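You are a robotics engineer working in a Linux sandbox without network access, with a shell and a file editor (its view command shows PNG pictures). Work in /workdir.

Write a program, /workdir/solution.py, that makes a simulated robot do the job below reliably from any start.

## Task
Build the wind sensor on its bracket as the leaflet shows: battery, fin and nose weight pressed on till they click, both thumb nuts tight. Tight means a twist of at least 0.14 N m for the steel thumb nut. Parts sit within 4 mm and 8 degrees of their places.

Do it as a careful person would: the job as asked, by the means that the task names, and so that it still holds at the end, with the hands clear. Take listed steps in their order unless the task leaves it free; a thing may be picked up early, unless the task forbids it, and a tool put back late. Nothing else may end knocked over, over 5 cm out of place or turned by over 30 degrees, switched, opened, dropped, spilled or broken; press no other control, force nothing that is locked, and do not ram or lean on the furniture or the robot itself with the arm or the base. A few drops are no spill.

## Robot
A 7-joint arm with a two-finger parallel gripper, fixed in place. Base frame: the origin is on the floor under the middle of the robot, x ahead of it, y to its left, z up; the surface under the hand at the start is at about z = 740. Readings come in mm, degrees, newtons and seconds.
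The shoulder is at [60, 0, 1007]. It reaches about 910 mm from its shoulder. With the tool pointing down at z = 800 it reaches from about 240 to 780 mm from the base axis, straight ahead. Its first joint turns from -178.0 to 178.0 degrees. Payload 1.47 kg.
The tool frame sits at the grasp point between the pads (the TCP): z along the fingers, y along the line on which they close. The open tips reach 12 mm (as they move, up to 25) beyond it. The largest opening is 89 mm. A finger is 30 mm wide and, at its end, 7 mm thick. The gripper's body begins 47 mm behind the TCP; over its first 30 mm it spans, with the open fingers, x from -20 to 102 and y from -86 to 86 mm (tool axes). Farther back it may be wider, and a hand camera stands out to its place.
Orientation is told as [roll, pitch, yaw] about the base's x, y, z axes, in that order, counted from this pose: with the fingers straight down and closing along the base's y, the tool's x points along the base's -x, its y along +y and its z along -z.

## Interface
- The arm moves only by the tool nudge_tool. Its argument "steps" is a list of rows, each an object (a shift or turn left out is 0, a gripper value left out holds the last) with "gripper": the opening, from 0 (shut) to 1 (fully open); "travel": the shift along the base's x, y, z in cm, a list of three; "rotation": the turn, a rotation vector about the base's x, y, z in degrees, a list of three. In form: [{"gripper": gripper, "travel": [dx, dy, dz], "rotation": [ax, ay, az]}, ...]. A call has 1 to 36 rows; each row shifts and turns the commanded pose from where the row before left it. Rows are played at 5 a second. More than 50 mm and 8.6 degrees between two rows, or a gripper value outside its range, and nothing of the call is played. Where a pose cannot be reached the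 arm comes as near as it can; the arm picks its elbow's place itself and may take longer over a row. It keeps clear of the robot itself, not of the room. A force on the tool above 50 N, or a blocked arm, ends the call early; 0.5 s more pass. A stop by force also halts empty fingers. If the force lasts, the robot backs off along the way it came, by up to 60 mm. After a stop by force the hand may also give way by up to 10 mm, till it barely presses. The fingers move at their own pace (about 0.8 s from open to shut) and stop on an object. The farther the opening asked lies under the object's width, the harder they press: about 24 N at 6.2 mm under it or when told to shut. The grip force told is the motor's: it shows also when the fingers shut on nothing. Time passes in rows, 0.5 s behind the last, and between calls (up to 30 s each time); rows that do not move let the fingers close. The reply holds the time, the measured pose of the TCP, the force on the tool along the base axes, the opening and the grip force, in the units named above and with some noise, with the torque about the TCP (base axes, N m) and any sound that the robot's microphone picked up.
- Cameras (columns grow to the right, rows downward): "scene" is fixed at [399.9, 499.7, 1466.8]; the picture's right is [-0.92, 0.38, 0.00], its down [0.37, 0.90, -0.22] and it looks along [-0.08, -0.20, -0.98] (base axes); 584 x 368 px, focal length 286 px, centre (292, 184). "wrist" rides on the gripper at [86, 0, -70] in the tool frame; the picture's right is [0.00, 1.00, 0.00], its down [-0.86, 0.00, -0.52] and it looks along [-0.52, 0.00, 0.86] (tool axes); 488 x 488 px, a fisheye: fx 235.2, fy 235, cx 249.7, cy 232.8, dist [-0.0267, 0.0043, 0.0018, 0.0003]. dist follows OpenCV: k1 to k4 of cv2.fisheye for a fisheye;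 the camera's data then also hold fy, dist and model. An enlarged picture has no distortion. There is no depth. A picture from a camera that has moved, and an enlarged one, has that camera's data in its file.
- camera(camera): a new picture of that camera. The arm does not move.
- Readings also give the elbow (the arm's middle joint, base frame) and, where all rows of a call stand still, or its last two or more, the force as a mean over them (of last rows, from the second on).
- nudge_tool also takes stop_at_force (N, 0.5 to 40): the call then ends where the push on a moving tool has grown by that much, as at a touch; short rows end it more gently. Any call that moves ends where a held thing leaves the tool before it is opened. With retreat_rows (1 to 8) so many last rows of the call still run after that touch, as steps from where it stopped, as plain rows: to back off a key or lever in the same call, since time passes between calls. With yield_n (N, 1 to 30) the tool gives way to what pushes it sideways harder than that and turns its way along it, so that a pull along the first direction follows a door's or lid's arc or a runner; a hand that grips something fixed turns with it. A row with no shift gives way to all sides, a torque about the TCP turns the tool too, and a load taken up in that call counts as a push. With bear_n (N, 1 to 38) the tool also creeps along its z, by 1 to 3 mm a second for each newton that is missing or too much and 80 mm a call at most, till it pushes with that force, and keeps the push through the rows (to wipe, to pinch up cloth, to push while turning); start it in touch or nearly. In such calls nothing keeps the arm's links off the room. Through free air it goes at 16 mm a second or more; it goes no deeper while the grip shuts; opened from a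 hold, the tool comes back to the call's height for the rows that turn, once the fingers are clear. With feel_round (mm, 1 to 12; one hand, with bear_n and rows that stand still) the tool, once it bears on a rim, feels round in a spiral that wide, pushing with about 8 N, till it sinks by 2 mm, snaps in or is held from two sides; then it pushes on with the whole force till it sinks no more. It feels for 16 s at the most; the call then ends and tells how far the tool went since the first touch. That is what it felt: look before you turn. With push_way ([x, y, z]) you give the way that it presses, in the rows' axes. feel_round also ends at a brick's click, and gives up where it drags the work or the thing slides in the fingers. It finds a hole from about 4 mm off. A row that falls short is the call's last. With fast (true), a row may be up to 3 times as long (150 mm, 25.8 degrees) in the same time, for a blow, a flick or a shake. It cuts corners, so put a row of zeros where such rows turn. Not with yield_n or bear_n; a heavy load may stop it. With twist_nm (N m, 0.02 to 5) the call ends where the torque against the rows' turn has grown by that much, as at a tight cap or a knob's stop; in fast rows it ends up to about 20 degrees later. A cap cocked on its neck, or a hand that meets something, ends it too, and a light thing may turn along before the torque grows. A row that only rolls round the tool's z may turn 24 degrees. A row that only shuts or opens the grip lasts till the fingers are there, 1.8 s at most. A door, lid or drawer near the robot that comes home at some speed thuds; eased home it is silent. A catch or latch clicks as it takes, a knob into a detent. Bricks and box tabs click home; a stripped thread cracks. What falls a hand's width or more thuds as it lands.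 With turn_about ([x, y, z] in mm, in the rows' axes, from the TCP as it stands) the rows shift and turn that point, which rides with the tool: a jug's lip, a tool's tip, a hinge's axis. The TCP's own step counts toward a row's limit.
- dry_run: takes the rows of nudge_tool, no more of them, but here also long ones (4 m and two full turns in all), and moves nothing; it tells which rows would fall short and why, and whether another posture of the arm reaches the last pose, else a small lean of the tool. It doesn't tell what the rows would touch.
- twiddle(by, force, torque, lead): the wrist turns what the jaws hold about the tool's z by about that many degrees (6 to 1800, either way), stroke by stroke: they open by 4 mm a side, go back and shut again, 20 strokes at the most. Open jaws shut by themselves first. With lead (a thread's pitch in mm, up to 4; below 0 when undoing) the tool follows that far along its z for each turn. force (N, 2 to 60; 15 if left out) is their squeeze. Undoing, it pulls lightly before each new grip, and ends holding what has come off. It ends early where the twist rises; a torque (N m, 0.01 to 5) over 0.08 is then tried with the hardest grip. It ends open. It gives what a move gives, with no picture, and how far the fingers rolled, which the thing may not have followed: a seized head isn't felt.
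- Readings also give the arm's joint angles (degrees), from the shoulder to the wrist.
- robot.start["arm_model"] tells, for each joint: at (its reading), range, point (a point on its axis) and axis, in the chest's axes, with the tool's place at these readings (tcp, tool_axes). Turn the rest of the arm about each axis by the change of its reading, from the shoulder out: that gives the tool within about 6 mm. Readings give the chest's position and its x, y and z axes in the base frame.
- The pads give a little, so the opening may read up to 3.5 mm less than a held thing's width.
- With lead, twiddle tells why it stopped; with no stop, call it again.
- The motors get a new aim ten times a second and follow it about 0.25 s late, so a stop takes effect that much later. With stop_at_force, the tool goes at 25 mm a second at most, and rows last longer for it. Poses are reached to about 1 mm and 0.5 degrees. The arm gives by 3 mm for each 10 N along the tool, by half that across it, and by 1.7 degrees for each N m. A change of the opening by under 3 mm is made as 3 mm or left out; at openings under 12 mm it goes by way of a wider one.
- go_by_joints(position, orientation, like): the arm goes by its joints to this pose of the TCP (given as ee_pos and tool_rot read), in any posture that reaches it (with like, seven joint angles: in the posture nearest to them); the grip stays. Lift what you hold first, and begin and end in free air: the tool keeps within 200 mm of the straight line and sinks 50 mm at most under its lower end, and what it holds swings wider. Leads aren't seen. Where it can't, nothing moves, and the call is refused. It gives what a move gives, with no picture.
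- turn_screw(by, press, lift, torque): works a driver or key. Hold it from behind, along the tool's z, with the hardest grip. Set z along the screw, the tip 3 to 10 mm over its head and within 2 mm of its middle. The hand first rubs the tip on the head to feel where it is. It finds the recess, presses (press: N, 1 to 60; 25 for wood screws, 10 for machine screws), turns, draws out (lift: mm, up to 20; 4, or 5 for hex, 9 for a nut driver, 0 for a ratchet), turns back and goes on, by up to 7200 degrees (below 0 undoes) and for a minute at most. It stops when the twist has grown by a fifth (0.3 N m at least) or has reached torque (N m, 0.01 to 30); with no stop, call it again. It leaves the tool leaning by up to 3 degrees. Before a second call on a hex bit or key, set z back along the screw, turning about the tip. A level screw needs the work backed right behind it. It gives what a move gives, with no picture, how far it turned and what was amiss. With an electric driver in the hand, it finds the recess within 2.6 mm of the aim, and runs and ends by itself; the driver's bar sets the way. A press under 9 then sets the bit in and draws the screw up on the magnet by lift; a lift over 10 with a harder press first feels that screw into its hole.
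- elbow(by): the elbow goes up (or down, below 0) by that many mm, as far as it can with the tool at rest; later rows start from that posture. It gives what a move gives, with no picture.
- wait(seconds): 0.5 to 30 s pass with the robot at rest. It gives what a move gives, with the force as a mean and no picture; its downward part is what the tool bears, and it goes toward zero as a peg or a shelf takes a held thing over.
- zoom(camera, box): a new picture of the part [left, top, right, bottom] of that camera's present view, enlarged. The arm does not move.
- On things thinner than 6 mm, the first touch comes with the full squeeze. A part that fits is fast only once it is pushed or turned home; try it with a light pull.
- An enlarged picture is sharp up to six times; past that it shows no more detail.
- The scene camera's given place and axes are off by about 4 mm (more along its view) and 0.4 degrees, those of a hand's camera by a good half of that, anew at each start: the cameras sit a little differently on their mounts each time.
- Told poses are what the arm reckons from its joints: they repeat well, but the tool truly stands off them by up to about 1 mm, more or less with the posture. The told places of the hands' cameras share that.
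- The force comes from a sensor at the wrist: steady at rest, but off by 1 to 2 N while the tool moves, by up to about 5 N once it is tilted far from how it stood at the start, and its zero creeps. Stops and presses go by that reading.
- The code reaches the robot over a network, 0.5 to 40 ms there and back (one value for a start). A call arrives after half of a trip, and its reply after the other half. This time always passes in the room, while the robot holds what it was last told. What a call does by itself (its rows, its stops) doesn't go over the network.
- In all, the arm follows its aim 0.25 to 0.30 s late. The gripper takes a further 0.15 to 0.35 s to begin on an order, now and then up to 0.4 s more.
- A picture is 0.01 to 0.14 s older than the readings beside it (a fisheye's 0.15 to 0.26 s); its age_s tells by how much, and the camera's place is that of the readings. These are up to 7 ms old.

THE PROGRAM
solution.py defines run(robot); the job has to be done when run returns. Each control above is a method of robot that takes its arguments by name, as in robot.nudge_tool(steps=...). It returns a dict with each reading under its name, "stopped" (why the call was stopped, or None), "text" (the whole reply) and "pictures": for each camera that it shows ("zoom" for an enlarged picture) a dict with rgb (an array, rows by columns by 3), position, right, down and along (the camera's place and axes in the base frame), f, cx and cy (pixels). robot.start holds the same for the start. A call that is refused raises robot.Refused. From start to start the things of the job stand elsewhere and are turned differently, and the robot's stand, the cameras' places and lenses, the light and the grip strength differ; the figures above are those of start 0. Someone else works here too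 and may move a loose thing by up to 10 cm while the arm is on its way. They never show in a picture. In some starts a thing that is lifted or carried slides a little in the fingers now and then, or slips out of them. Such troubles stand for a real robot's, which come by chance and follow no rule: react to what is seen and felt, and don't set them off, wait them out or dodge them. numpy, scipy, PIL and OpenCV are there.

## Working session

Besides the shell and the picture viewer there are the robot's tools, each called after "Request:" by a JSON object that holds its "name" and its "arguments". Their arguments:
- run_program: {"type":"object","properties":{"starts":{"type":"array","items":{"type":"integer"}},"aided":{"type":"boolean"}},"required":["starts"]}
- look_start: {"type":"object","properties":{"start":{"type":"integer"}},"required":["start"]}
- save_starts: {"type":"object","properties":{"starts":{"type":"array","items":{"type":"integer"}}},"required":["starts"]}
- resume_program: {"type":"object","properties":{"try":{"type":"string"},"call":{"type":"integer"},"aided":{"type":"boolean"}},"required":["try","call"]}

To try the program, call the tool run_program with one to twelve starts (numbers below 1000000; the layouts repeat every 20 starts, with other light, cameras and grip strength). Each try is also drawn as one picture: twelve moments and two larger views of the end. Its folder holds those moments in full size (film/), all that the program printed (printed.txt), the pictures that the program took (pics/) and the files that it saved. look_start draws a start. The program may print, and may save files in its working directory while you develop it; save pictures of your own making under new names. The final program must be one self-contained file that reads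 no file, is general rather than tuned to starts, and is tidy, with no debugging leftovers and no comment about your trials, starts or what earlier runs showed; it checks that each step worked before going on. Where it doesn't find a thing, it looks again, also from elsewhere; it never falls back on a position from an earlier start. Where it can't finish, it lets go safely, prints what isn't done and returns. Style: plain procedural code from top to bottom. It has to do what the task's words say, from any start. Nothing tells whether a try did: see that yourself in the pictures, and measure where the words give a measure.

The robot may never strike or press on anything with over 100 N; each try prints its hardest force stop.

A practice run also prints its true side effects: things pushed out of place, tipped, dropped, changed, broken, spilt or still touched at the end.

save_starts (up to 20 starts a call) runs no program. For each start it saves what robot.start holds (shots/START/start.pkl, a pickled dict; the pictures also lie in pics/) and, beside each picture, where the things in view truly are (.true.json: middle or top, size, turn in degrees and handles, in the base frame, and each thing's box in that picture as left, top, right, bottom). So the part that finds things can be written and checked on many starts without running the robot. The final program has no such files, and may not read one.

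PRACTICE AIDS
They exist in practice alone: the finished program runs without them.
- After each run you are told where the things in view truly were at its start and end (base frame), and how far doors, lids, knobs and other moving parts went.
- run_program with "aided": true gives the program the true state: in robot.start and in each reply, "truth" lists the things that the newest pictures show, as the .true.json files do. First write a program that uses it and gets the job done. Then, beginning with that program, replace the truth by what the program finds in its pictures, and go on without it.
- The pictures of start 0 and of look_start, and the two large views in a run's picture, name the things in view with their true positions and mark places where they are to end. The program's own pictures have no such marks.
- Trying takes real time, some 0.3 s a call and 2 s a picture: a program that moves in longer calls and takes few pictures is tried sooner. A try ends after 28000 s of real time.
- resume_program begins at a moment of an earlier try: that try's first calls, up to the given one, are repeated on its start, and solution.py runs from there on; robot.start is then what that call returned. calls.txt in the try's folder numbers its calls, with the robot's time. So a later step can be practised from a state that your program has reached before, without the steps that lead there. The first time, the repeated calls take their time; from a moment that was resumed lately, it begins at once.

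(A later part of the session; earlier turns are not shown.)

```bash
cd /workdir/dev; cat a_geom.py b_models.py
```

```text
"""Builds the wind sensor on its bracket, step by step as the leaflet shows.

Lengths are in mm and angles in degrees. A pose is a 4 x 4 matrix in the base frame.
Things are found by fitting edge models to the hand camera's pictures; every part is
measured again in the hand before it is fitted, and checked once it is in place.
"""
import collections
import contextlib
import functools
import itertools
from types import SimpleNamespace

import cv2
import numpy as np
from scipy import ndimage
from scipy.spatial import ConvexHull
from scipy.spatial.distance import cdist
from scipy.spatial.transform import Rotation

TABLE = 740.0
UP = np.array([0.0, 0.0, 1.0])


# ---------------------------------------------------------------- poses

def shift(x=0.0, y=0.0, z=0.0):
    T = np.eye(4)
    T[:3, 3] = x, y, z
    return T


def turn(x=0.0, y=0.0, z=0.0):
    """The pose that turns by this rotation vector."""
    T = np.eye(4)
    T[:3, :3] = Rotation.from_rotvec([x, y, z], degrees=True).as_matrix()
    return T


def nudged(T, v):
    """T shifted by v[:3] and turned by v[3:], both in its own axes."""
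    return T @ shift(*v[:3]) @ turn(*v[3:])


def inverse(T):
    return np.linalg.inv(T)


def apply(T, points):
    return np.asarray(points, float) @ T[:3, :3].T + T[:3, 3]


def rotvec(R):
    return Rotation.from_matrix(R[:3, :3]).as_rotvec(degrees=True)


def offset(A, B):
    """How B stands to A: shift and turn in A's axes."""
    D = inverse(A) @ B
    return np.r_[D[:3, 3], rotvec(D)]


def norm(v):
    return np.linalg.norm(v, axis=-1)


def unit(v):
    v = np.asarray(v, float)
    return v / (norm(v)[..., None] + 1e-12)


def wrap(angle, period=360.0):
    return (angle + period / 2) % period - period / 2


def heading(v):
    return np.degrees(np.arctan2(v[1], v[0]))


def yaw_of(T):
    return heading(T[:3, 0])


def lean_of(T):
    return np.degrees(np.arccos(np.clip(T[2, 2], -1, 1)))


def upright(point, yaw=0.0):
    return shift(*point) @ turn(z=yaw)


# ---------------------------------------------------------------- solids and edges

def box(x0, x1, y0, y1, z0, z1):
    """A solid is a box, cut down to a cylinder or a ball where round_in marks axes."""
    return SimpleNamespace(lo=np.array([x0, y0, z0], float), hi=np.array([x1, y1, z1], float),
                           centre=np.zeros(3), round_in=np.zeros(3), radius=0.0)


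def cylinder(radius, z0, z1, x=0.0):
    solid = box(x - radius, x + radius, -radius, radius, z0, z1)
    solid.centre, solid.round_in, solid.radius = np.array([x, 0.0, 0.0]), np.array([1.0, 1, 0]), radius
    return solid


def depth_in(solids, points):
    """How deep the points lie inside the solids (negative: their distance from them)."""
    best = np.full(points.shape[:-1], -np.inf)
    for s in solids:
        out = np.maximum(s.lo - points, points - s.hi)
        if s.radius:
            radial = norm((points - s.centre) * s.round_in) - s.radius
            out[..., 0] = radial
            if not s.round_in[2]:
                out[..., 1] = radial.clip(max=0)
        best = np.maximum(best, -norm(out.clip(min=0)) - out.max(-1).clip(max=0))
    return best


def hidden_by(solids, points, eye, slack=0.35):
    """Which points the solids hide from the eye."""
    ray = eye - points
    length = norm(ray)
    ray = unit(ray) + 1e-9
    hidden = np.zeros(len(points), bool)
    for s in solids:
        a, b = (s.lo + slack - points) / ray, (s.hi - slack - points) / ray
        near, far = np.minimum(a, b).max(1), np.maximum(a, b).min(1)
        if s.radius:
            p, d = (points - s.centre) * s.round_in, ray * s.round_in
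            dd, pd = (d * d).sum(1), (p * d).sum(1)
            root = np.sqrt((pd ** 2 - dd * ((p * p).sum(1) - (s.radius - slack) ** 2)).clip(min=0))
            near, far = np.maximum(near, (-pd - root) / dd), np.minimum(far, (-pd + root) / dd)
        hidden |= (far > near.clip(min=0) + 1e-6) & (near < length)
    return hidden


def line(a, b, step=1.5):
    """An edge is rows of a point and its tangent."""
    a, b = np.array(a, float), np.array(b, float)
    n = max(2, int(norm(b - a) / step))
    along = (np.arange(n)[:, None] + 0.5) / n
    return np.c_[a + (b - a) * along, np.tile(unit(b - a), (n, 1))]


def outline(corners, trim=0.0, step=1.5):
    corners = np.array(corners, float)
    pairs = zip(corners, np.roll(corners, -1, 0))
    return np.vstack([line(a + unit(b - a) * trim, b - unit(b - a) * trim, step) for a, b in pairs])


def rectangle(x0, x1, y0, y1, z, trim=0.5, step=1.5):
    return outline([(x0, y0, z), (x1, y0, z), (x1, y1, z), (x0, y1, z)], trim, step)


def uprights(x0, x1, y0, y1, z0, z1, step=1.5):
    return np.vstack([line((x, y, z0), (x, y, z1), step) for x in (x0, x1) for y in (y0, y1)])


def box_edges(x0, x1, y0, y1, z0, z1, trim=1.0, step=1.5):
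    return np.vstack([rectangle(x0, x1, y0, y1, z0, trim, step), rectangle(x0, x1, y0, y1, z1, trim, step),
                      uprights(x0, x1, y0, y1, z0 + trim, z1 - trim, step)])


def circle(radius, z, x=0.0, y=0.0):
    a = np.linspace(0, 2 * np.pi, int(12 + 3.2 * radius), endpoint=False)
    return np.c_[x + radius * np.cos(a), y + radius * np.sin(a), z + 0 * a, -np.sin(a), np.cos(a), 0 * a]


def moved_edge(T, edge):
    return np.c_[apply(T, edge[:, :3]), edge[:, 3:] @ T[:3, :3].T]


def silhouette(solid, eye):
    """The edge along which a round solid turns away from the eye."""
    to_eye = (eye - solid.centre) * solid.round_in
    ratio = min(solid.radius / (norm(to_eye) + 1e-9), 1.0)
    facing, spread = unit(to_eye), np.sqrt(1 - ratio ** 2)
    if solid.round_in[2]:
        u = unit(np.cross(facing, [1.0, 0.01, 0.02]))
        ring = np.eye(4)
        ring[:3] = np.c_[u, np.cross(facing, u), facing, solid.centre + facing * solid.radius * ratio]
        edge = moved_edge(ring, circle(solid.radius * spread, 0))
        return edge[((edge[:, :3] > solid.lo) & (edge[:, :3] < solid.hi - [0, 1, 0])).all(1)]
    feet = [solid.centre + solid.radius * (facing * ratio + side * spread * np.cross(UP, facing)) for side in (-1, 1)]
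    return np.vstack([line(f + UP * (solid.lo[2] + 1), f + UP * (solid.hi[2] - 1.5)) for f in feet])
from a_geom import *
# ---------------------------------------------------------------- the things

def skin(solids, step):
    """Points all over the surfaces of the solids."""
    points = []
    for s in solids:
        axes = [np.linspace(a, b, int(np.ceil((b - a) / step)) + 1) for a, b in zip(s.lo, s.hi)]
        grid = np.stack(np.meshgrid(*axes), -1).reshape(-1, 3)
        grid = grid[((grid == s.lo) | (grid == s.hi)).any(1)]
        if s.radius:
            out = (grid - s.centre) * s.round_in
            grid = grid - out * (1 - s.radius / (norm(out) + 1e-9)).clip(min=0)[:, None]
        points.append(grid)
    return np.vstack(points)


def thing(solids, edges, rounds=(), step=3.5, symmetry=360):
    """A model: its solids, its sharp edges, and the round solids whose silhouettes show."""
    return SimpleNamespace(solids=list(solids), edges=list(edges), rounds=list(rounds),
                           skin=skin(solids, step), symmetry=symmetry, rests=[np.eye(4)], riders=[])


def lowest(model, T):
    return apply(T, model.skin)[:, 2].min()


def may_lie(model, *turns):
    """Adds the ways in which a part can come to lie when it falls, the least turned first."""
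    model.rests += [shift(z=-lowest(model, T)) @ T for T in turns]


def frame_of(x, y, hole_x, hole_y, z0, z1, at=0.0):
    """Four walls round a rectangular hole."""
    return [box(at - x, at + x, -y, -hole_y, z0, z1), box(at - x, at + x, hole_y, y, z0, z1),
            box(at - x, at - hole_x, -y, y, z0, z1), box(at + hole_x, at + x, -y, y, z0, z1)]


POSTS = [cylinder(19.95, 26, 55, -120), cylinder(19.95, 26, 89, 120),
         cylinder(2.87, 56, 105.5, -120), cylinder(2.87, 90, 139.5, 120)]
BRACKET = thing(
    [box(-48, 48, -35, 35, 0, 6), cylinder(14, 6, 26), box(-102, 102, -10, 10, 26, 42), box(-23, 23, -16, 16, 26, 42)]
    + frame_of(23.3, 16.3, 19.4, 12.4, 42, 55) + POSTS,
    [rectangle(-11.1, -6.9, -4.1, 4.1, 42.05, step=0.7), rectangle(6.9, 11.1, -4.1, 4.1, 42.05, step=0.7),
     circle(2, 105.8, -120), circle(2, 139.8, 120), circle(12.54, 55.9, -120), circle(12.54, 89.9, 120),
     circle(19.97, 54.3, -120), circle(19.97, 88.3, 120), rectangle(-19.5, 19.5, -12.5, 12.5, 56),
     rectangle(-23.3, 23.3, -16.3, 16.3, 54.5, 4), rectangle(-47.7, 47.7, -34.7, 34.7, 5.7, 9, 3),
     circle(20, 26, -120), circle(20, 26, 120)], POSTS)


def round_thing(steps, circles, symmetry=0):
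    """A turned part: (radius, foot, top) of each step, and (radius, height) of each circular edge."""
    solids = [cylinder(*step) for step in steps]
    return thing(solids, [circle(*c) for c in circles], solids, symmetry=symmetry)


BATTERY = thing([box(-18, 18, -11, 11, 0, 32)], [box_edges(-17.8, 17.8, -10.8, 10.8, 0.2, 31.9, 1.5)], symmetry=180)
BEARING = round_thing([(11, 0, 21.2)], [(8.92, 22.05), (5.6, 22.05), (3.33, 21), (10.97, 21.3), (11, 0.45), (8.92, 0), (5.6, 0)])
NUT = round_thing([(13.9, 4, 15), (8, 0, 4)], [(12.92, 16), (3.92, 16), (3.3, 15.3), (13.7, 4), (7.8, 0), (4.4, 0)])
NOSE = round_thing([(10, 0, 15.5), (7.5, 15.5, 21)], [(8, 20.1), (10, 0.2), (5.5, 0), (4.3, 1.2)])
del NOSE.rounds[1]

SOCKETS = [turn(z=angle) @ shift(18.4, 0, 14) for angle in (30, 150, 270)]
SOCKET_MOUTH = [rectangle(-6.23, 6.23, -6.23, 6.23, 0, step=1), rectangle(-5.2, 5.2, -5.2, 5.2, -1, step=1)]
HUB = round_thing([(27.95, 0, 13.2), (9, 14, 27.9)], [(27.94, 13.2), (27.94, 0), (8.98, 27.45), (3.8, 28), (9, 14), (4.2, 0)], 120)
HUB.edges += [moved_edge(socket, edge) for socket in SOCKETS for edge in SOCKET_MOUTH]

VANE_ROUNDS = [cylinder(10, 0, 27.8), cylinder(10, 0, 11.8, -52), cylinder(4, 12, 23.2, -52)]
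VANE = thing(VANE_ROUNDS + [box(-43, 93, -5.8, 5.8, 0, 11.8), box(92.3, 127.8, -6.8, 6.8, 0, 15.3)],
             [circle(10, 27.8), circle(3.2, 27.8), circle(10, 11.8, -52), circle(2.8, 24.4, -52), circle(10.1, 0.2, -52),
              rectangle(97.7, 124.3, -2.25, 2.25, 15.05, step=1), rectangle(92, 128, -7, 7, 15.6, 2), rectangle(92, 128, -7, 7, 0.3, 2)]
             + [line((a, y, z), (b, y, z), 2.5) for y in (-5.95, 5.95) for z in (0.3, 11.8) for a, b in ((-43, -10), (10, 91))],
             VANE_ROUNDS)
BOSS = [(x, y, z) for x in (-12, 12) for y in (-12, 12) for z in (0, 28)]

FIN_OUTLINE = [(-18, 0), (18, 0), (30, 27), (30, 72), (12, 72)]
FIN = thing([box(-12, 12, -2, 2, -12, 0)] + [box(-18 + (z + 8) / 2.4, min(30, 18 + z / 2.25), -2, 2, z, z + 8) for z in range(0, 72, 8)],
            [outline([(x, y, z) for x, z in FIN_OUTLINE], 1) for y in (-2, 2)]
            + [line((x, -1.5, z), (x, 1.5, z), 0.25) for x, z in FIN_OUTLINE]
            + [line((x, y, -1), (x, y, -10.5)) for x in (-12, 12) for y in (-2, 2)]
            + [line((-11, y, -11.4), (11, y, -11.4)) for y in (-1.8, 1.8)])
FIN.rests = [shift(z=17)]
FIN_STAND = thing([box(-40, 40, -25, 25, 0, 17)], [rectangle(-39.8, 39.8, -24.8, 24.8, z, 5, 2.5) for z in (0.3, 16.8)], symmetry=180)

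BOWL = box(31.65, 71.65, -2.84, 17.16, -13.15, 26.85)
BOWL.centre, BOWL.round_in, BOWL.radius = np.array([51.65, -2.84, 6.85]), np.ones(3), 19.82
RIM = shift(*BOWL.centre) @ turn(x=90)
CUP = thing([box(-5.9, 5.9, -5.9, 5.9, 0, 13.2), box(-5, 5, -5, 5, -10.8, 0), box(6, 33, -2.5, 2.5, 4, 9.8), BOWL],
            [box_edges(-5.76, 5.76, -5.83, 5.83, 0.1, 13.12, step=1), uprights(-5, 5, -5, 5, -8.5, -0.5, 1),
             rectangle(-3.8, 3.8, -3.8, 3.8, -10.87, step=1), rectangle(-5, 5, -5, 5, -9.7, step=1),
             moved_edge(RIM, circle(20, 0)), moved_edge(RIM, circle(18.33, 0))]
            + [line((7, y, z), (31, y, z)) for y in (-2.5, 2.5) for z in (4, 9.8)], [BOWL])
CUP.rests = [shift(z=8) @ turn(y=-10.5) @ turn(x=-90) @ shift(-33, -5.5, -7)]
CUP_STAND = thing([box(-95, 95, -38, 38, 0, 5), box(-95, 95, -38, -8, 0, 20), box(-95, 95, -1, 5, 0, 24.5)],
                  [rectangle(-95, 95, -38, 38, 4.7, 5, 4), rectangle(-95, 95, -38, -8, 20, 5, 4), rectangle(-95, 95, -1, 5, 24.5, 1, 4)]
                  + [rectangle(x - 5.3, x + 5.3, -28.3, -17.7, 20) for x in (-64.7, -4.7, 55.3)], step=5)

SIDE, OTHER_SIDE, HEAD = turn(x=90), turn(x=-90), turn(x=180)
may_lie(BATTERY, SIDE, turn(y=90), HEAD)
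may_lie(BEARING, SIDE)
may_lie(NUT, SIDE, HEAD)
may_lie(NOSE, SIDE, turn(x=167))
may_lie(HUB, SIDE, turn(x=143), HEAD)
may_lie(VANE, turn(y=1.3) @ SIDE, turn(y=1.3) @ OTHER_SIDE)
may_lie(FIN, turn(y=-112.6), SIDE, OTHER_SIDE)
may_lie(CUP, turn(y=2.3) @ SIDE)

AXLES = {"hub": (-120, 0, 68), "vane": (120, 0, 102)}
ROTOR = thing([cylinder(91, 0, 41)], [], step=6)
SENSOR = thing([cylinder(91, 0, 1, -120), box(-120, 250, -20, 20, 0, 1)], [], step=15)

BOARD = shift(0, -96.5, 4.2) @ turn(x=60.2)
LEAFLET = thing([box(-210, 210, -96, 96, 0, 10)] + [box(-210, 210, -99 + 14.6 * k, 96, 0, 25.5 * (k + 1)) for k in range(10)],
                [moved_edge(BOARD, rectangle(-210.4, 210.4, 0, 293.6, 0, step=6))], step=20)


def tip_of(opening):
    """How far the fingertips reach beyond the TCP: they swing on links."""
    return np.sqrt(55.0 ** 2 - (opening / 2 - 9) ** 2) - 29.6


@functools.cache
def hand_solids(opening):
    tip, half = tip_of(opening), opening / 2
    solids = [box(-27, 34, -52, 52, -100, -77), box(-37, 37, -52, 52, -190, -100), box(70, 108, -17, 17, -100, -64),
              box(30, 80, -7, 7, -125, -85), box(-56, -30, -19, 19, -122, -81), box(-20.5, 31, -52, 52, -100, -47)]
    for x, y0, y1, z0, z1 in ((15, half, half + 6.5, tip - 40, tip), (8.5, half + 6, half + 13.5, tip - 42, tip - 9),
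                              (15, half + 2, half + 19, tip - 53, tip - 39), (15, half / 2, half + 30, -60, tip - 52),
                              (8, half, 53 + 0.39 * opening, -90, -34 - 0.2 * opening)):
        solids += [box(-x, x, y0, y1, z0, z1), box(-x, x, -y1, -y0, z0, z1)]
    return solids
```

```bash
cd /workdir/dev; cat c_fit.py d_arm.py
```

```text
from b_models import *
# ---------------------------------------------------------------- fitting models to pictures

def project(view, points):
    """Pixel places of points of the base frame."""
    p = (np.asarray(points, float) - view.pose[:3, 3]) @ view.pose[:3, :3]
    if view.fisheye is None:
        return view.middle + view.f * p[..., :2] / p[..., 2:].clip(min=1.0)
    r = norm(p[..., :2]) + 1e-9
    a = np.arctan2(r, p[..., 2])
    bent = a * (1 + sum(k * a ** (2 * i + 2) for i, k in enumerate(view.fisheye)))
    return view.middle + view.f * p[..., :2] * (bent / r)[..., None]


def inside(view, pixels, margin=2.0):
    rows, columns = view.rgb.shape[:2]
    return ((pixels > margin) & (pixels < np.array([columns, rows]) - 1 - margin)).all(-1)


def sample(image, pixels):
    flat = pixels.reshape(-1, 2).astype(np.float32)
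    padded = np.zeros((-(-len(flat) // 512) * 512 + 512, 2), np.float32)
    padded[:len(flat)] = flat
    values = cv2.remap(image, padded.reshape(-1, 512, 2), None, cv2.INTER_LINEAR, borderMode=cv2.BORDER_REPLICATE)
    values = values.reshape(len(padded), -1)
    return values[:len(flat)].reshape(*pixels.shape[:-1], values.shape[1])


def make_view(picture):
    """A picture with its camera; blockers are the (solids, pose) of the hand as it stood."""
    told = np.eye(4)
    told[:3, :3] = Rotation.from_matrix(np.c_[picture["right"], picture["down"], picture["along"]]).as_matrix()
    told[:3, 3] = picture["position"]
    rgb = np.asarray(picture["rgb"], np.float32)
    tone = np.sqrt(cv2.GaussianBlur(rgb, (0, 0), 0.8) + 6)
    grain = np.percentile(abs(rgb - cv2.GaussianBlur(rgb, (0, 0), 2)), 40) / 0.52
    return SimpleNamespace(rgb=rgb, tone=tone, grain=grain, told=told,
                           pose=told, f=picture["f"], middle=np.array([picture["cx"], picture["cy"]]) - 0.5,
                           fisheye=picture["dist"] if picture.get("model") == "fisheye" else None,
                           blockers=[])


def seen(view, points, others=()):
    """Which points of the base frame are in the picture and not behind the hand or the others."""
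    eye = view.pose[:3, 3]
    ok = inside(view, project(view, points)) & ((points - eye) @ view.pose[:3, 2] > 10)
    for solids, T in list(others) + view.blockers:
        back = inverse(T)
        ok[ok] = ~hidden_by(solids, apply(back, points[ok]), apply(back, eye), slack=-0.3)
    return ok


def visible_edges(model, T, view, others=()):
    """The edges that show of a model at T and of its riders, which are pairs of a model and its place on this one."""
    eye = apply(inverse(T), view.pose[:3, 3])
    edges = np.vstack(model.edges + [silhouette(s, eye) for s in model.rounds])
    edges = edges[~hidden_by(model.solids, edges[:, :3], eye)]
    edges = edges[norm(np.cross(edges[:, 3:], unit(eye - edges[:, :3]))) > 0.15]
    edges = edges[seen(view, apply(T, edges[:, :3]), [*others, *((m.solids, T @ place) for m, place in model.riders)])]
    return np.vstack([edges] + [moved_edge(place, visible_edges(m, T @ place, view, [*others, (model.solids, T)]))
                                for m, place in model.riders])


def edge_normals(view, T, edges):
    """Pixel places, unit normals and pixels per mm of model edges."""
    points = apply(T, edges[:, :3])
    pixels = project(view, points)
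    tangent = unit(project(view, apply(T, edges[:, :3] + 0.2 * edges[:, 3:])) - pixels)
    away = points - view.pose[:3, 3]
    scale = view.f / (away @ view.pose[:3, 2] if view.fisheye is None else norm(away))
    return pixels, tangent @ [[0, 1], [-1, 0]], scale


def edge_matches(model, T, view, reach, others=()):
    """For each visible edge point, the three strongest steps of colour across it within reach."""
    edges = visible_edges(model, T, view, others)
    if len(edges) < 4:
        return None
    pixels, normal, scale = edge_normals(view, T, edges)
    half = int(max(3, reach * np.median(scale))) + 2
    across = np.arange(-half, half + 1.0)
    spots = pixels[:, None] + across[:, None] * normal[:, None]
    side = (normal @ [[0, 1], [-1, 0]])[:, None] * np.clip(0.5 * np.median(scale), 0.7, 2.5)
    profile = sum(sample(view.tone, spots + k * side) for k in (-1, -0.5, 0, 0.5, 1)) / 5
    slope = norm(profile[:, 2:] - profile[:, :-2]) * inside(view, spots[:, 1:-1], 1)
    noise = np.maximum(0.12, 0.8 * view.grain / profile[:, 2:-2].mean(-1))
    a, b, c = slope[:, :-2], slope[:, 1:-1], slope[:, 2:]
    peaks = np.where((b >= a) & (b > c), (b - noise).clip(min=0) / (b + 0.35), 0)
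    place = across[2:-2] + (0.5 * (a - c) / (a - 2 * b + c - 1e-6)).clip(-0.5, 0.5)
    best = np.argsort(-peaks, 1)[:, :3]
    return SimpleNamespace(view=view, points=edges[:, :3], normal=normal, scale=scale,
                           targets=(pixels * normal).sum(1)[:, None] + np.take_along_axis(place, best, 1),
                           strength=np.take_along_axis(peaks, best, 1))


def edge_errors(match, T, camera=None):
    """Distances in mm from the model's edge points to their candidate steps."""
    view = match.view if camera is None else SimpleNamespace(**{**vars(match.view), "pose": camera})
    across = (project(view, apply(T, match.points)) * match.normal).sum(1)
    return (match.targets - across[:, None]) / match.scale[:, None]


def settle(errors, strength, spread, start, width):
    """Robust least squares: errors(v) gives candidates' errors, spread is each parameter's prior."""
    v, free = start.copy(), np.flatnonzero(spread > 0)
    base = errors(start)
    slopes = np.stack([(base - errors(start + 0.01 * np.eye(len(v))[i]))[:, 0] / 0.01 for i in free], 1)
    rows = np.arange(len(base))
    for narrow in (1.0, 1.0, 0.8, 0.6, 0.5, 0.5):
        error = base - (slopes @ (v - start)[free])[:, None]
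        weight = strength / (1 + (error / (width * narrow)) ** 2) ** 2
        pick = weight.argmax(1)
        error, weight = error[rows, pick], weight[rows, pick] / (0.25 + 0.5 * width) ** 2
        normal = (slopes * weight[:, None]).T @ slopes + np.diag(spread[free] ** -2.0)
        v[free] += np.linalg.solve(normal, slopes.T @ (weight * error) - v[free] / spread[free] ** 2)
    return v


def fit(model, guess, views, spread, reach=3.0, others=(), about=np.eye(4), squeezed=None, axle=None):
    """The pose near the guess at which the model's edges lie on the pictures' edges.

    spread tells how far each shift and turn may be off, in the axes of the frame about, which rides
    on the model. A thing squeezed by a tool at some pose gives a little between its fingers; one on
    an axle is expected upright at that point. Also tells the share of the visible edge points that
    found support, and their number.
    """
    expected = (guess if axle is None else upright(axle, yaw_of(guess))) @ about

    def placed(u):
        return nudged(expected, u[:6]) @ inverse(about)

    def drawn(u):
        if squeezed is None:
            return placed(u)
        return squeezed @ np.diag([1, 0.96 + u[6] / 100, 1, 1]) @ inverse(squeezed) @ placed(u)

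    spread, v = np.r_[spread, squeezed is not None], np.r_[offset(expected, guess @ about), 0]
    for width in (reach, reach * 0.6, max(0.8, reach * 0.3), 0.7, 0.5):
        matches = [m for m in (edge_matches(model, drawn(v), view, 1.5 * width, others) for view in views) if m]
        if not matches:
            return SimpleNamespace(pose=guess, support=0.0, count=0)
        strength = np.vstack([m.strength for m in matches])
        errors = lambda u: np.vstack([edge_errors(m, drawn(u)) for m in matches])
        v = settle(errors, strength, spread, v, width)
    blur = np.concatenate([np.maximum(0.45, 0.8 / m.scale) for m in matches])[:, None]
    support = ((abs(errors(v)) < blur) * (strength / 0.3).clip(max=1)).max(1)
    return SimpleNamespace(pose=placed(v), support=support.mean(), count=len(support))


def slide(model, T, view, reach, others, ways):
    """Tries all shifts of a pose along two ways, within reach; gives the best score of its edges and that pose."""
    edges = visible_edges(model, T, view, others)
    if len(edges) < 12:
        return 0.0, T
    edges = edges[::1 + len(edges) // 160]
    pixels, normal, scale = edge_normals(view, T, edges)
    slopes = np.stack([project(view, apply(T, edges[:, :3]) + way) - pixels for way in ways], -1)
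    steps = np.arange(-reach, reach + 0.1, 1.25)
    shifts = np.array(list(itertools.product(steps, steps)))
    spots, across = pixels + (slopes @ shifts.T).transpose(2, 0, 1), normal * np.maximum(scale, 1.3)[:, None]
    step = norm(sample(view.tone, spots + across) - sample(view.tone, spots - across))
    score = (step / (step + 0.8)).mean(1)
    return score.max(), shift(*shifts[score.argmax()] @ ways) @ T


def distinct(model, poses, most):
    """The first few of these poses that differ from each other."""
    kept = []
    for T in poses:
        if len(kept) < most and all(norm(apply(T, model.skin) - apply(other, model.skin)).max() > 4 for other in kept):
            kept.append(T)
    return kept


def search(model, guesses, views, spread, reach, others=(), ways=np.eye(3)[:2], **options):
    """Like fit, but from many rough guesses, each of which may be off by reach."""
    slid = sorted((slide(model, T, views[0], reach, others, ways) for T in guesses), key=lambda pair: -pair[0])
    fits = [fit(model, T, views, spread, 2.5, others, **options) for T in distinct(model, [T for _, T in slid], 4)]
    return max(fits, key=lambda found: found.support)


def refine(model, found, views, others):
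    """Lets a poor fit wander on, and gives the best that it comes by."""
    fits = [found]
    while found.support < 0.8 and len(fits) < 8:
        fits.append(fit(model, fits[-1].pose, views, (5, 5, 5, 10, 10, 10), 5, others, about=shift(*model.skin.mean(0))))
    return max(fits, key=lambda each: each.support)


def calibrate(model, guess, views):
    """How the camera sits on its mount, and the pose of a fixed thing seen from several sides."""
    spread, v = np.array([3, 3, 3, 0.4, 0.4, 0.4, 5, 5, 0.02, 0, 0, 2]), np.zeros(12)
    poses = [slide(model, guess, view, 12.5, (), np.eye(3)[:2])[1] for view in views]
    for reach, width in ((1.5, 8), (4.5, 3), (3, 2), (2, 1.2), (1.2, 0.8), (0.9, 0.6), (0.75, 0.5)):
        matches = [m for m in (edge_matches(model, T, view, reach) for T, view in zip(poses, views)) if m]
        errors = lambda u: np.vstack([edge_errors(m, nudged(guess, u[6:]), nudged(m.view.told, u[:6])) for m in matches])
        v = settle(errors, np.vstack([m.strength for m in matches]), spread, v, width)
        poses = [nudged(guess, v[6:])] * len(views)
        for view in views:
            view.pose = nudged(view.told, v[:6])
    return nudged(np.eye(4), v[:6]), poses[0]
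from c_fit import *
# ---------------------------------------------------------------- the arm

FULL_OPENING = 88.8
SWING = 115.0  # the first joint stays short of the mast behind the shoulder
MAST = np.array([-105.0, 168.0])
POINTING_DOWN = turn(y=180)
ROLLS = np.arange(-170.0, 171.0, 4.0)
DETOURS = [([], 0, 0), ([0.5], 10, 112), ([0.5], -5, 112), ([0.25, 0.75], 0, 112), ([0, 0.5, 1], -12, 108)]
CAMERA = shift(85.7, 0, -70) @ turn(y=-31.15) @ turn(z=90)

arm = SimpleNamespace(robot=None, pose=None, joints=None, opening=FULL_OPENING, reply=None, mount=np.eye(4),
                      held=None, in_hand=None, width=None, clicks=0, at_rest=False, idle_force=np.zeros(3))
world = {}


class Trouble(Exception):
    """A step went wrong in a way that another try may put right."""


def note(reply):
    arm.reply, arm.joints, arm.opening = reply, np.array(reply["joint angles"], float), reply["width"]
    arm.clicks += any(word in str(reply.get("heard")) for word in ("snap", "click"))
    arm.pose, arm.at_rest = shift(*reply["ee_pos"]), False
    arm.pose[:3, :3] = Rotation.from_euler("xyz", reply["tool_rot"], degrees=True).as_matrix() @ POINTING_DOWN[:3, :3]
    return reply


def learn_arm(robot):
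    """Reads the arm's links from its model, as they stand with all joints at zero."""
    arm.robot = robot
    note(robot.start)
    model, chest = robot.start["arm_model"], shift(*robot.start["chest position"])
    chest[:3, :3] = np.array(robot.start["chest axes"]).T
    arm.zero, arm.limits = np.array(model["at"]), np.array(model["range"]).T
    arm.limits[:, 0] = arm.limits[:, 0].clip(-SWING, SWING)
    arm.points, arm.axes = apply(chest, model["point"]), unit(np.array(model["axis"]) @ chest[:3, :3].T)
    arm.start = arm.aim = arm.pose
    arm.shoulder = arm.points[0]
    T, points, axes = forward(np.zeros(7))
    arm.upper, arm.fore = points[3] - points[1], points[5] - points[3]
    unrolled = Rotation.from_rotvec(-ROLLS[:, None] * UP, degrees=True)
    arm.wrist, arm.hinge = unrolled.apply(apply(inverse(T), points[5])), unrolled.apply(axes[5] @ T[:3, :3])
    arm.lens = make_view(robot.start["pictures"]["wrist"])


def forward(joints):
    """The tool's pose, and a point and the axis of each joint."""
    turns = Rotation.from_rotvec(arm.axes * (joints - arm.zero)[:, None], degrees=True).as_matrix()
    T, points, axes = np.eye(4), np.zeros((7, 3)), np.zeros((7, 3))
    for i in range(7):
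        points[i], axes[i] = apply(T, arm.points[i]), T[:3, :3] @ arm.axes[i]
        T[:3, :3] = T[:3, :3] @ turns[i]
        T[:3, 3] = points[i] - T[:3, :3] @ arm.points[i]
    return T @ arm.start, points, axes


def postures(T, stretch=0.996):
    """The joint angles, with the elbow upright and the wrist bent, that give this pose; the least twisted come first.

    Each roll of the last joint puts the wrist somewhere; it counts where the wrist's hinge
    then stands square to the forearm.
    """
    wrist, hinge = apply(T, arm.wrist) - arm.shoulder, arm.hinge @ T[:3, :3].T
    a, b, c = norm(arm.upper), norm(arm.fore), norm(wrist)
    if c.min() > stretch * (a + b):
        return []
    swing, slope = np.arctan2(wrist[:, 1], wrist[:, 0]), np.arctan2(norm(wrist[:, :2]), wrist[:, 2])
    upper = slope - np.arccos(((a * a + c * c - b * b) / (2 * a * c)).clip(-1, 1)) - np.arctan2(*arm.upper[::2])
    fore = slope + np.arccos(((b * b + c * c - a * a) / (2 * b * c)).clip(-1, 1)) - np.arctan2(*arm.fore[::2])
    along = np.c_[np.sin(fore) * np.cos(swing), np.sin(fore) * np.sin(swing), np.cos(fore)]
    side = np.c_[-np.sin(swing), np.cos(swing), 0 * swing]
    twist = np.arctan2((np.cross(side, hinge) * along).sum(1), (side * hinge).sum(1))
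    bend = np.arctan2((np.cross(along, T[:3, 2]) * hinge).sum(1), along @ T[:3, 2])
    table = np.c_[np.degrees(np.c_[swing, upper, 0 * swing, fore - upper, twist, bend]), ROLLS]
    miss, found = (along * hinge).sum(1), []
    for i in np.flatnonzero((miss[:-1] > 0) != (miss[1:] > 0)):
        share = miss[i] / (miss[i] - miss[i + 1])
        joints = wrap(table[i] + share * wrap(table[i + 1] - table[i]))
        within = (joints > arm.limits[0] + 4).all() and (joints < arm.limits[1] - 4).all() and abs(joints[5]) > 12
        if within and c[i] + share * (c[i + 1] - c[i]) < stretch * (a + b):
            found.append(joints)
    return sorted(found, key=twistedness)


def twistedness(joints):
    return abs(joints[4]) / 90 + max(0, 22 - joints[5]) / 6 + (joints[6] / 130) ** 4


def azimuth(point):
    return heading(np.asarray(point) - arm.shoulder)


def reach_of(point):
    return norm((np.asarray(point) - arm.shoulder)[:2])


def tool_pose(point, yaw, lean=0.0, toward=0.0):
    """The tool at a point with its camera on the side away from yaw, its tip leaning toward a heading."""
    axis = np.array([np.sin(np.radians(toward)), -np.cos(np.radians(toward)), 0])
    return shift(*point) @ turn(*axis * lean) @ turn(z=yaw) @ POINTING_DOWN


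def obstacles(*ignored):
    points = [apply(item.pose, item.model.skin) for name, item in world.items() if name not in ignored + (arm.held,)]
    return np.vstack(points + [np.zeros((1, 3))])


@functools.cache
def hand_corners(opening):
    return np.array([corner for s in hand_solids(opening) for corner in itertools.product(*zip(s.lo, s.hi))])


def hand_height(T, opening):
    """How far the hand's lowest point is over the table."""
    return (hand_corners(opening) @ T[2, :3]).min() + T[2, 3] - TABLE


def clearance(T, joints, opening, points, load=None):
    """The least distance from the hand, the wrist and a load to the points and the table, whose height is well known."""
    solids = hand_solids(opening)
    local = apply(inverse(T), points)
    near = local[(abs(local - [25, 0, -80]) < [110, 110, 130]).all(1)]
    near[:, 1] = abs(near[:, 1])
    gaps = [25.0, -depth_in([s for s in solids if s.hi[1] > 0], near).max(initial=-25), 3 * hand_height(T, opening)]
    if load:
        model = world[load].model
        local = apply(inverse(arm.in_hand), local)
        gaps.append(-depth_in(model.solids, local[norm(local) < norm(model.skin).max() + 25]).max(initial=-25))
        gaps.append(lowest(model, T @ arm.in_hand) - TABLE)
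    _, at, _ = forward(joints)
    flange = apply(T, [0, 0, -200])
    centres = np.array([flange, (flange + at[5]) / 2] + [at[5] + share * (at[3] - at[5]) for share in (0, 0.25, 0.5)])
    return min(*gaps, cdist(centres, points).min() - 58, centres[:, 2].min() - TABLE - 58, norm(at[3, :2] - MAST) - 100)


def rows_through(poses, opening=None):
    rows, last = [], arm.aim
    for T in poses:
        rows.append({"travel": ((T[:3, 3] - last[:3, 3]) / 10).tolist(),
                     "rotation": rotvec(T[:3, :3] @ last[:3, :3].T).tolist()})
        if opening is not None:
            rows[-1]["gripper"] = float(np.clip(opening / FULL_OPENING, 0, 1))
        last = T
    return rows


def between(A, B, step=25.0, swing=6.0):
    """Poses along the straight way from A to B."""
    v = offset(A, B)
    n = int(np.ceil(max(norm(v[:3]) / step, norm(v[3:]) / swing, 1e-3)))
    return [nudged(A, v * k / n) for k in range(1, n + 1)]


def play(poses, opening=None, **options):
    """Moves through the poses. Rows add to the commanded pose, which is never far from the measured one."""
    rows = rows_through(poses, opening)
    for first in range(0, len(rows), 36):
        reply = note(arm.robot.nudge_tool(steps=rows[first:first + 36], **options))
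        if reply["stopped"]:
            break
    lag = offset(arm.pose, poses[-1]).reshape(2, 3) * (not reply["stopped"] and "bear_n" not in options)
    arm.aim = nudged(arm.pose, (unit(lag) * np.minimum(norm(lag), [0.6, 0.4])[:, None]).ravel())
    return reply


def come_to_rest():
    """Pictures lag behind the readings, so the arm has to stand still before one is taken."""
    if not arm.at_rest:
        arm.idle_force = note(arm.robot.wait(seconds=0.6))["wrist_force"]
        arm.at_rest = True


def go_straight(T, step=25.0):
    if stopped := play(between(arm.aim, T, step))["stopped"]:
        raise Trouble(f"stopped on the way ({stopped})")


def keeps_clear(way, points, room, ends):
    """Whether a way, as pairs of a pose and joint angles, has this much room; near the ends it may be tighter."""
    for T, joints in way or []:
        wanted = min([room] + [gap - 1 + 0.1 * max(0, norm(T[:3, 3] - end) - 30) for end, gap in ends])
        if clearance(T, joints, arm.opening, points, arm.held) < wanted:
            return False
    return bool(way)


def way_through(A, joints, poses):
    """The way from A through these poses; None where the arm can't follow it smoothly."""
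    way = [(A, joints)]
    for T in poses:
        joints = min(postures(T, 0.999), key=lambda other: abs(other - way[-1][1]).max(), default=None)
        if joints is None or abs(joints - way[-1][1]).max() > (25 if way[1:] else 45):
            return None
        way.append((T, joints))
    return way


def straight_way(A, joints, B):
    return way_through(A, joints, between(A, B, 12, 4))


def joint_way(a, b):
    """The way of a move by the joints; None where the robot wouldn't take it as it is."""
    share = np.linspace(0, 1, int(abs((b - a) / [1.5, 1.5, 2, 1.5, 3, 3, 6]).max()) + 2)
    way = [(forward(joints)[0], joints) for joints in a + share[:, None] * (b - a)]
    path = np.array([T[:3, 3] for T, _ in way])
    chord = path[0] + share[:, None] * (path[-1] - path[0])
    return way if norm(path - chord).max() < 170 and path[:, 2].min() > min(path[0, 2], path[-1, 2]) - 40 else None


def exits(T, joints, is_clear):
    """Ways from a pose up into more room, each higher than the last, as legs that go straight or by the joints."""
    sideways = [apply(turn(z=azimuth(T[:3, 3]) + angle), [1, 0, 0]) for angle in (180, 135, -135, 90, -90, 45, -45, 0)]
    directions = [UP, -T[:3, 2]] + [UP + slant * side for slant in (0.35, 0.9) for side in sideways]
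    found = [("straight", [(T, joints)])]
    for lift in (50, 110, 190):
        rise = np.clip(860 + lift - T[2, 3], 0, lift)
        legs = itertools.chain(
            (("straight", straight_way(T, joints, shift(*rise * way) @ T)) for way in directions),
            (("joints", joint_way(joints, joints + rise / 12 * np.array([aside, -1 - bend / 2, 0, bend, 0, 0, 0])))
             for bend, aside in itertools.product((0, 1, 2), (0, -0.5, 0.5))))
        found += itertools.islice((leg for leg in legs if is_clear(leg[1])), int(rise > 5))
    return found


def ways_to(T, points, room):
    """Clear ways from here to T, simplest first, as lists of legs."""
    v, goals = offset(arm.pose, T), postures(T, 0.999)
    gaps = [clearance(T, goal, arm.opening, points, arm.held) for goal in goals]
    ends = [(arm.pose[:3, 3], clearance(arm.pose, arm.joints, arm.opening, points, arm.held)),
            (T[:3, 3], max(gaps + [0.0]))]
    is_clear = lambda way: keeps_clear(way, points, room, ends)
    if norm(v[:3]) < 130 and norm(v[3:]) < 30 and is_clear(straight_way(arm.pose, arm.joints, T)):
        yield [("straight", straight_way(arm.pose, arm.joints, T))]
    outs = exits(arm.pose, arm.joints, is_clear)
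    for goal in (goal for goal, gap in zip(goals, gaps) if gap > ends[1][1] - 1):
        pairs = sorted(itertools.product(outs, exits(T, goal, is_clear)), key=lambda pair: len(pair[0][1] + pair[1][1]))
        for detour, (out, (kind, back)) in itertools.product(DETOURS, pairs):
            stops = stops_between(out[1][-1][1], back[-1][1], *detour)
            legs = [joint_way(*pair) for pair in zip(stops, stops[1:])]
            if all(legs) and all(map(is_clear, legs)):
                yield [out] + [("joints", leg) for leg in legs] + [(kind, back[::-1])]


def stops_between(a, b, shares, upper, elbow):
    """Postures from a to b; those in between have the hand drawn in and held high."""
    stops = [a + share * (b - a) for share in shares]
    for stop in stops:
        stop[1:4] = upper, 0, elbow
        stop[5] = np.clip(stop[5], -25, 25) if abs(b[4] - a[4]) > 60 else stop[5]
    return [a, *stops, b]


def follow(kind, way, halvings=2):
    """Goes along one leg. What the robot refuses to take by its joints is taken in halves, or felt along row by row."""
    T, joints = way[-1]
    if abs(offset(way[0][0], T)).max() < 0.01:
        return
    if kind == "straight":
        return go_straight(T)
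    angles = Rotation.from_matrix((T @ inverse(POINTING_DOWN))[:3, :3]).as_euler("xyz", degrees=True)
    try:
        reply = note(arm.robot.go_by_joints(position=T[:3, 3].tolist(), orientation=angles.tolist(), like=joints.tolist()))
        arm.aim = arm.pose if reply["stopped"] else T
    except arm.robot.Refused:
        if halvings and len(way) > 6:
            half = max(range(len(way) // 3, 2 * len(way) // 3 + 1), key=lambda i: abs(way[i][1][5]))
            follow(kind, way[:half + 1], halvings - 1)
            return follow(kind, way[half:], halvings - 1)
        reply = play([pose for (A, _), (B, _) in zip(way, way[1:]) for pose in between(A, B)], stop_at_force=15)
    if reply["stopped"]:
        raise Trouble(f"stopped on the way ({reply['stopped']})")


def travel(T):
    """Goes to T through free air."""
    points = obstacles()
    legs = next((legs for room in (16, 5, 1.5) for legs in ways_to(T, points, room)), None)
    if legs is None:
        raise Trouble("no free way for the hand")
    for kind, way in legs:
        follow(kind, way)
    if norm(arm.pose[:3, 3] - T[:3, 3]) > 5:
        raise Trouble("the arm falls short")


# ---------------------------------------------------------------- looking

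def hand_view(picture):
    """A view from the hand camera, tied to the tool's pose and corrected for how the camera sits."""
    view = make_view(picture)
    view.tool = view.pose @ inverse(CAMERA)
    view.tool[:3, 3] = arm.pose[:3, 3]
    view.told = view.tool @ CAMERA
    view.pose = view.told @ arm.mount
    view.blockers = [(fingers(arm.opening), view.tool)]
    return view


def fingers(opening):
    """The solids of the hand that show in its camera."""
    return hand_solids(opening)[5:]


def snap(points, margin=8.0):
    """An enlarged picture from the hand camera that takes in these points."""
    come_to_rest()
    arm.lens.pose = arm.pose @ CAMERA
    points = np.atleast_2d(points)
    pixels = project(arm.lens, points)
    half = np.ptp(pixels, axis=0).max() / 2 + margin * arm.lens.f / norm(points - arm.lens.pose[:3, 3]).min()
    half = np.clip(half, 28, 150)
    middle = np.clip((pixels.min(0) + pixels.max(0)) / 2, half + 10, 478 - half)
    reply = arm.robot.zoom(camera="wrist", box=[int(round(v)) for v in np.r_[middle - half, middle + half]])
    view = hand_view(reply["pictures"]["zoom"])
    keep_view(view, reply)  # DBG
    return view


def looking_at(point, yaw, distance, lean=0.0, toward=0.0, slant=22.0):
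    """The tool pose that has the point at this distance from the camera, slant degrees off the tool's z."""
    T = tool_pose(point, yaw, lean, toward)
    sight = np.array([-np.sin(np.radians(slant)), 0, np.cos(np.radians(slant))])
    return T @ shift(*-(CAMERA[:3, 3] + distance * sight))
```

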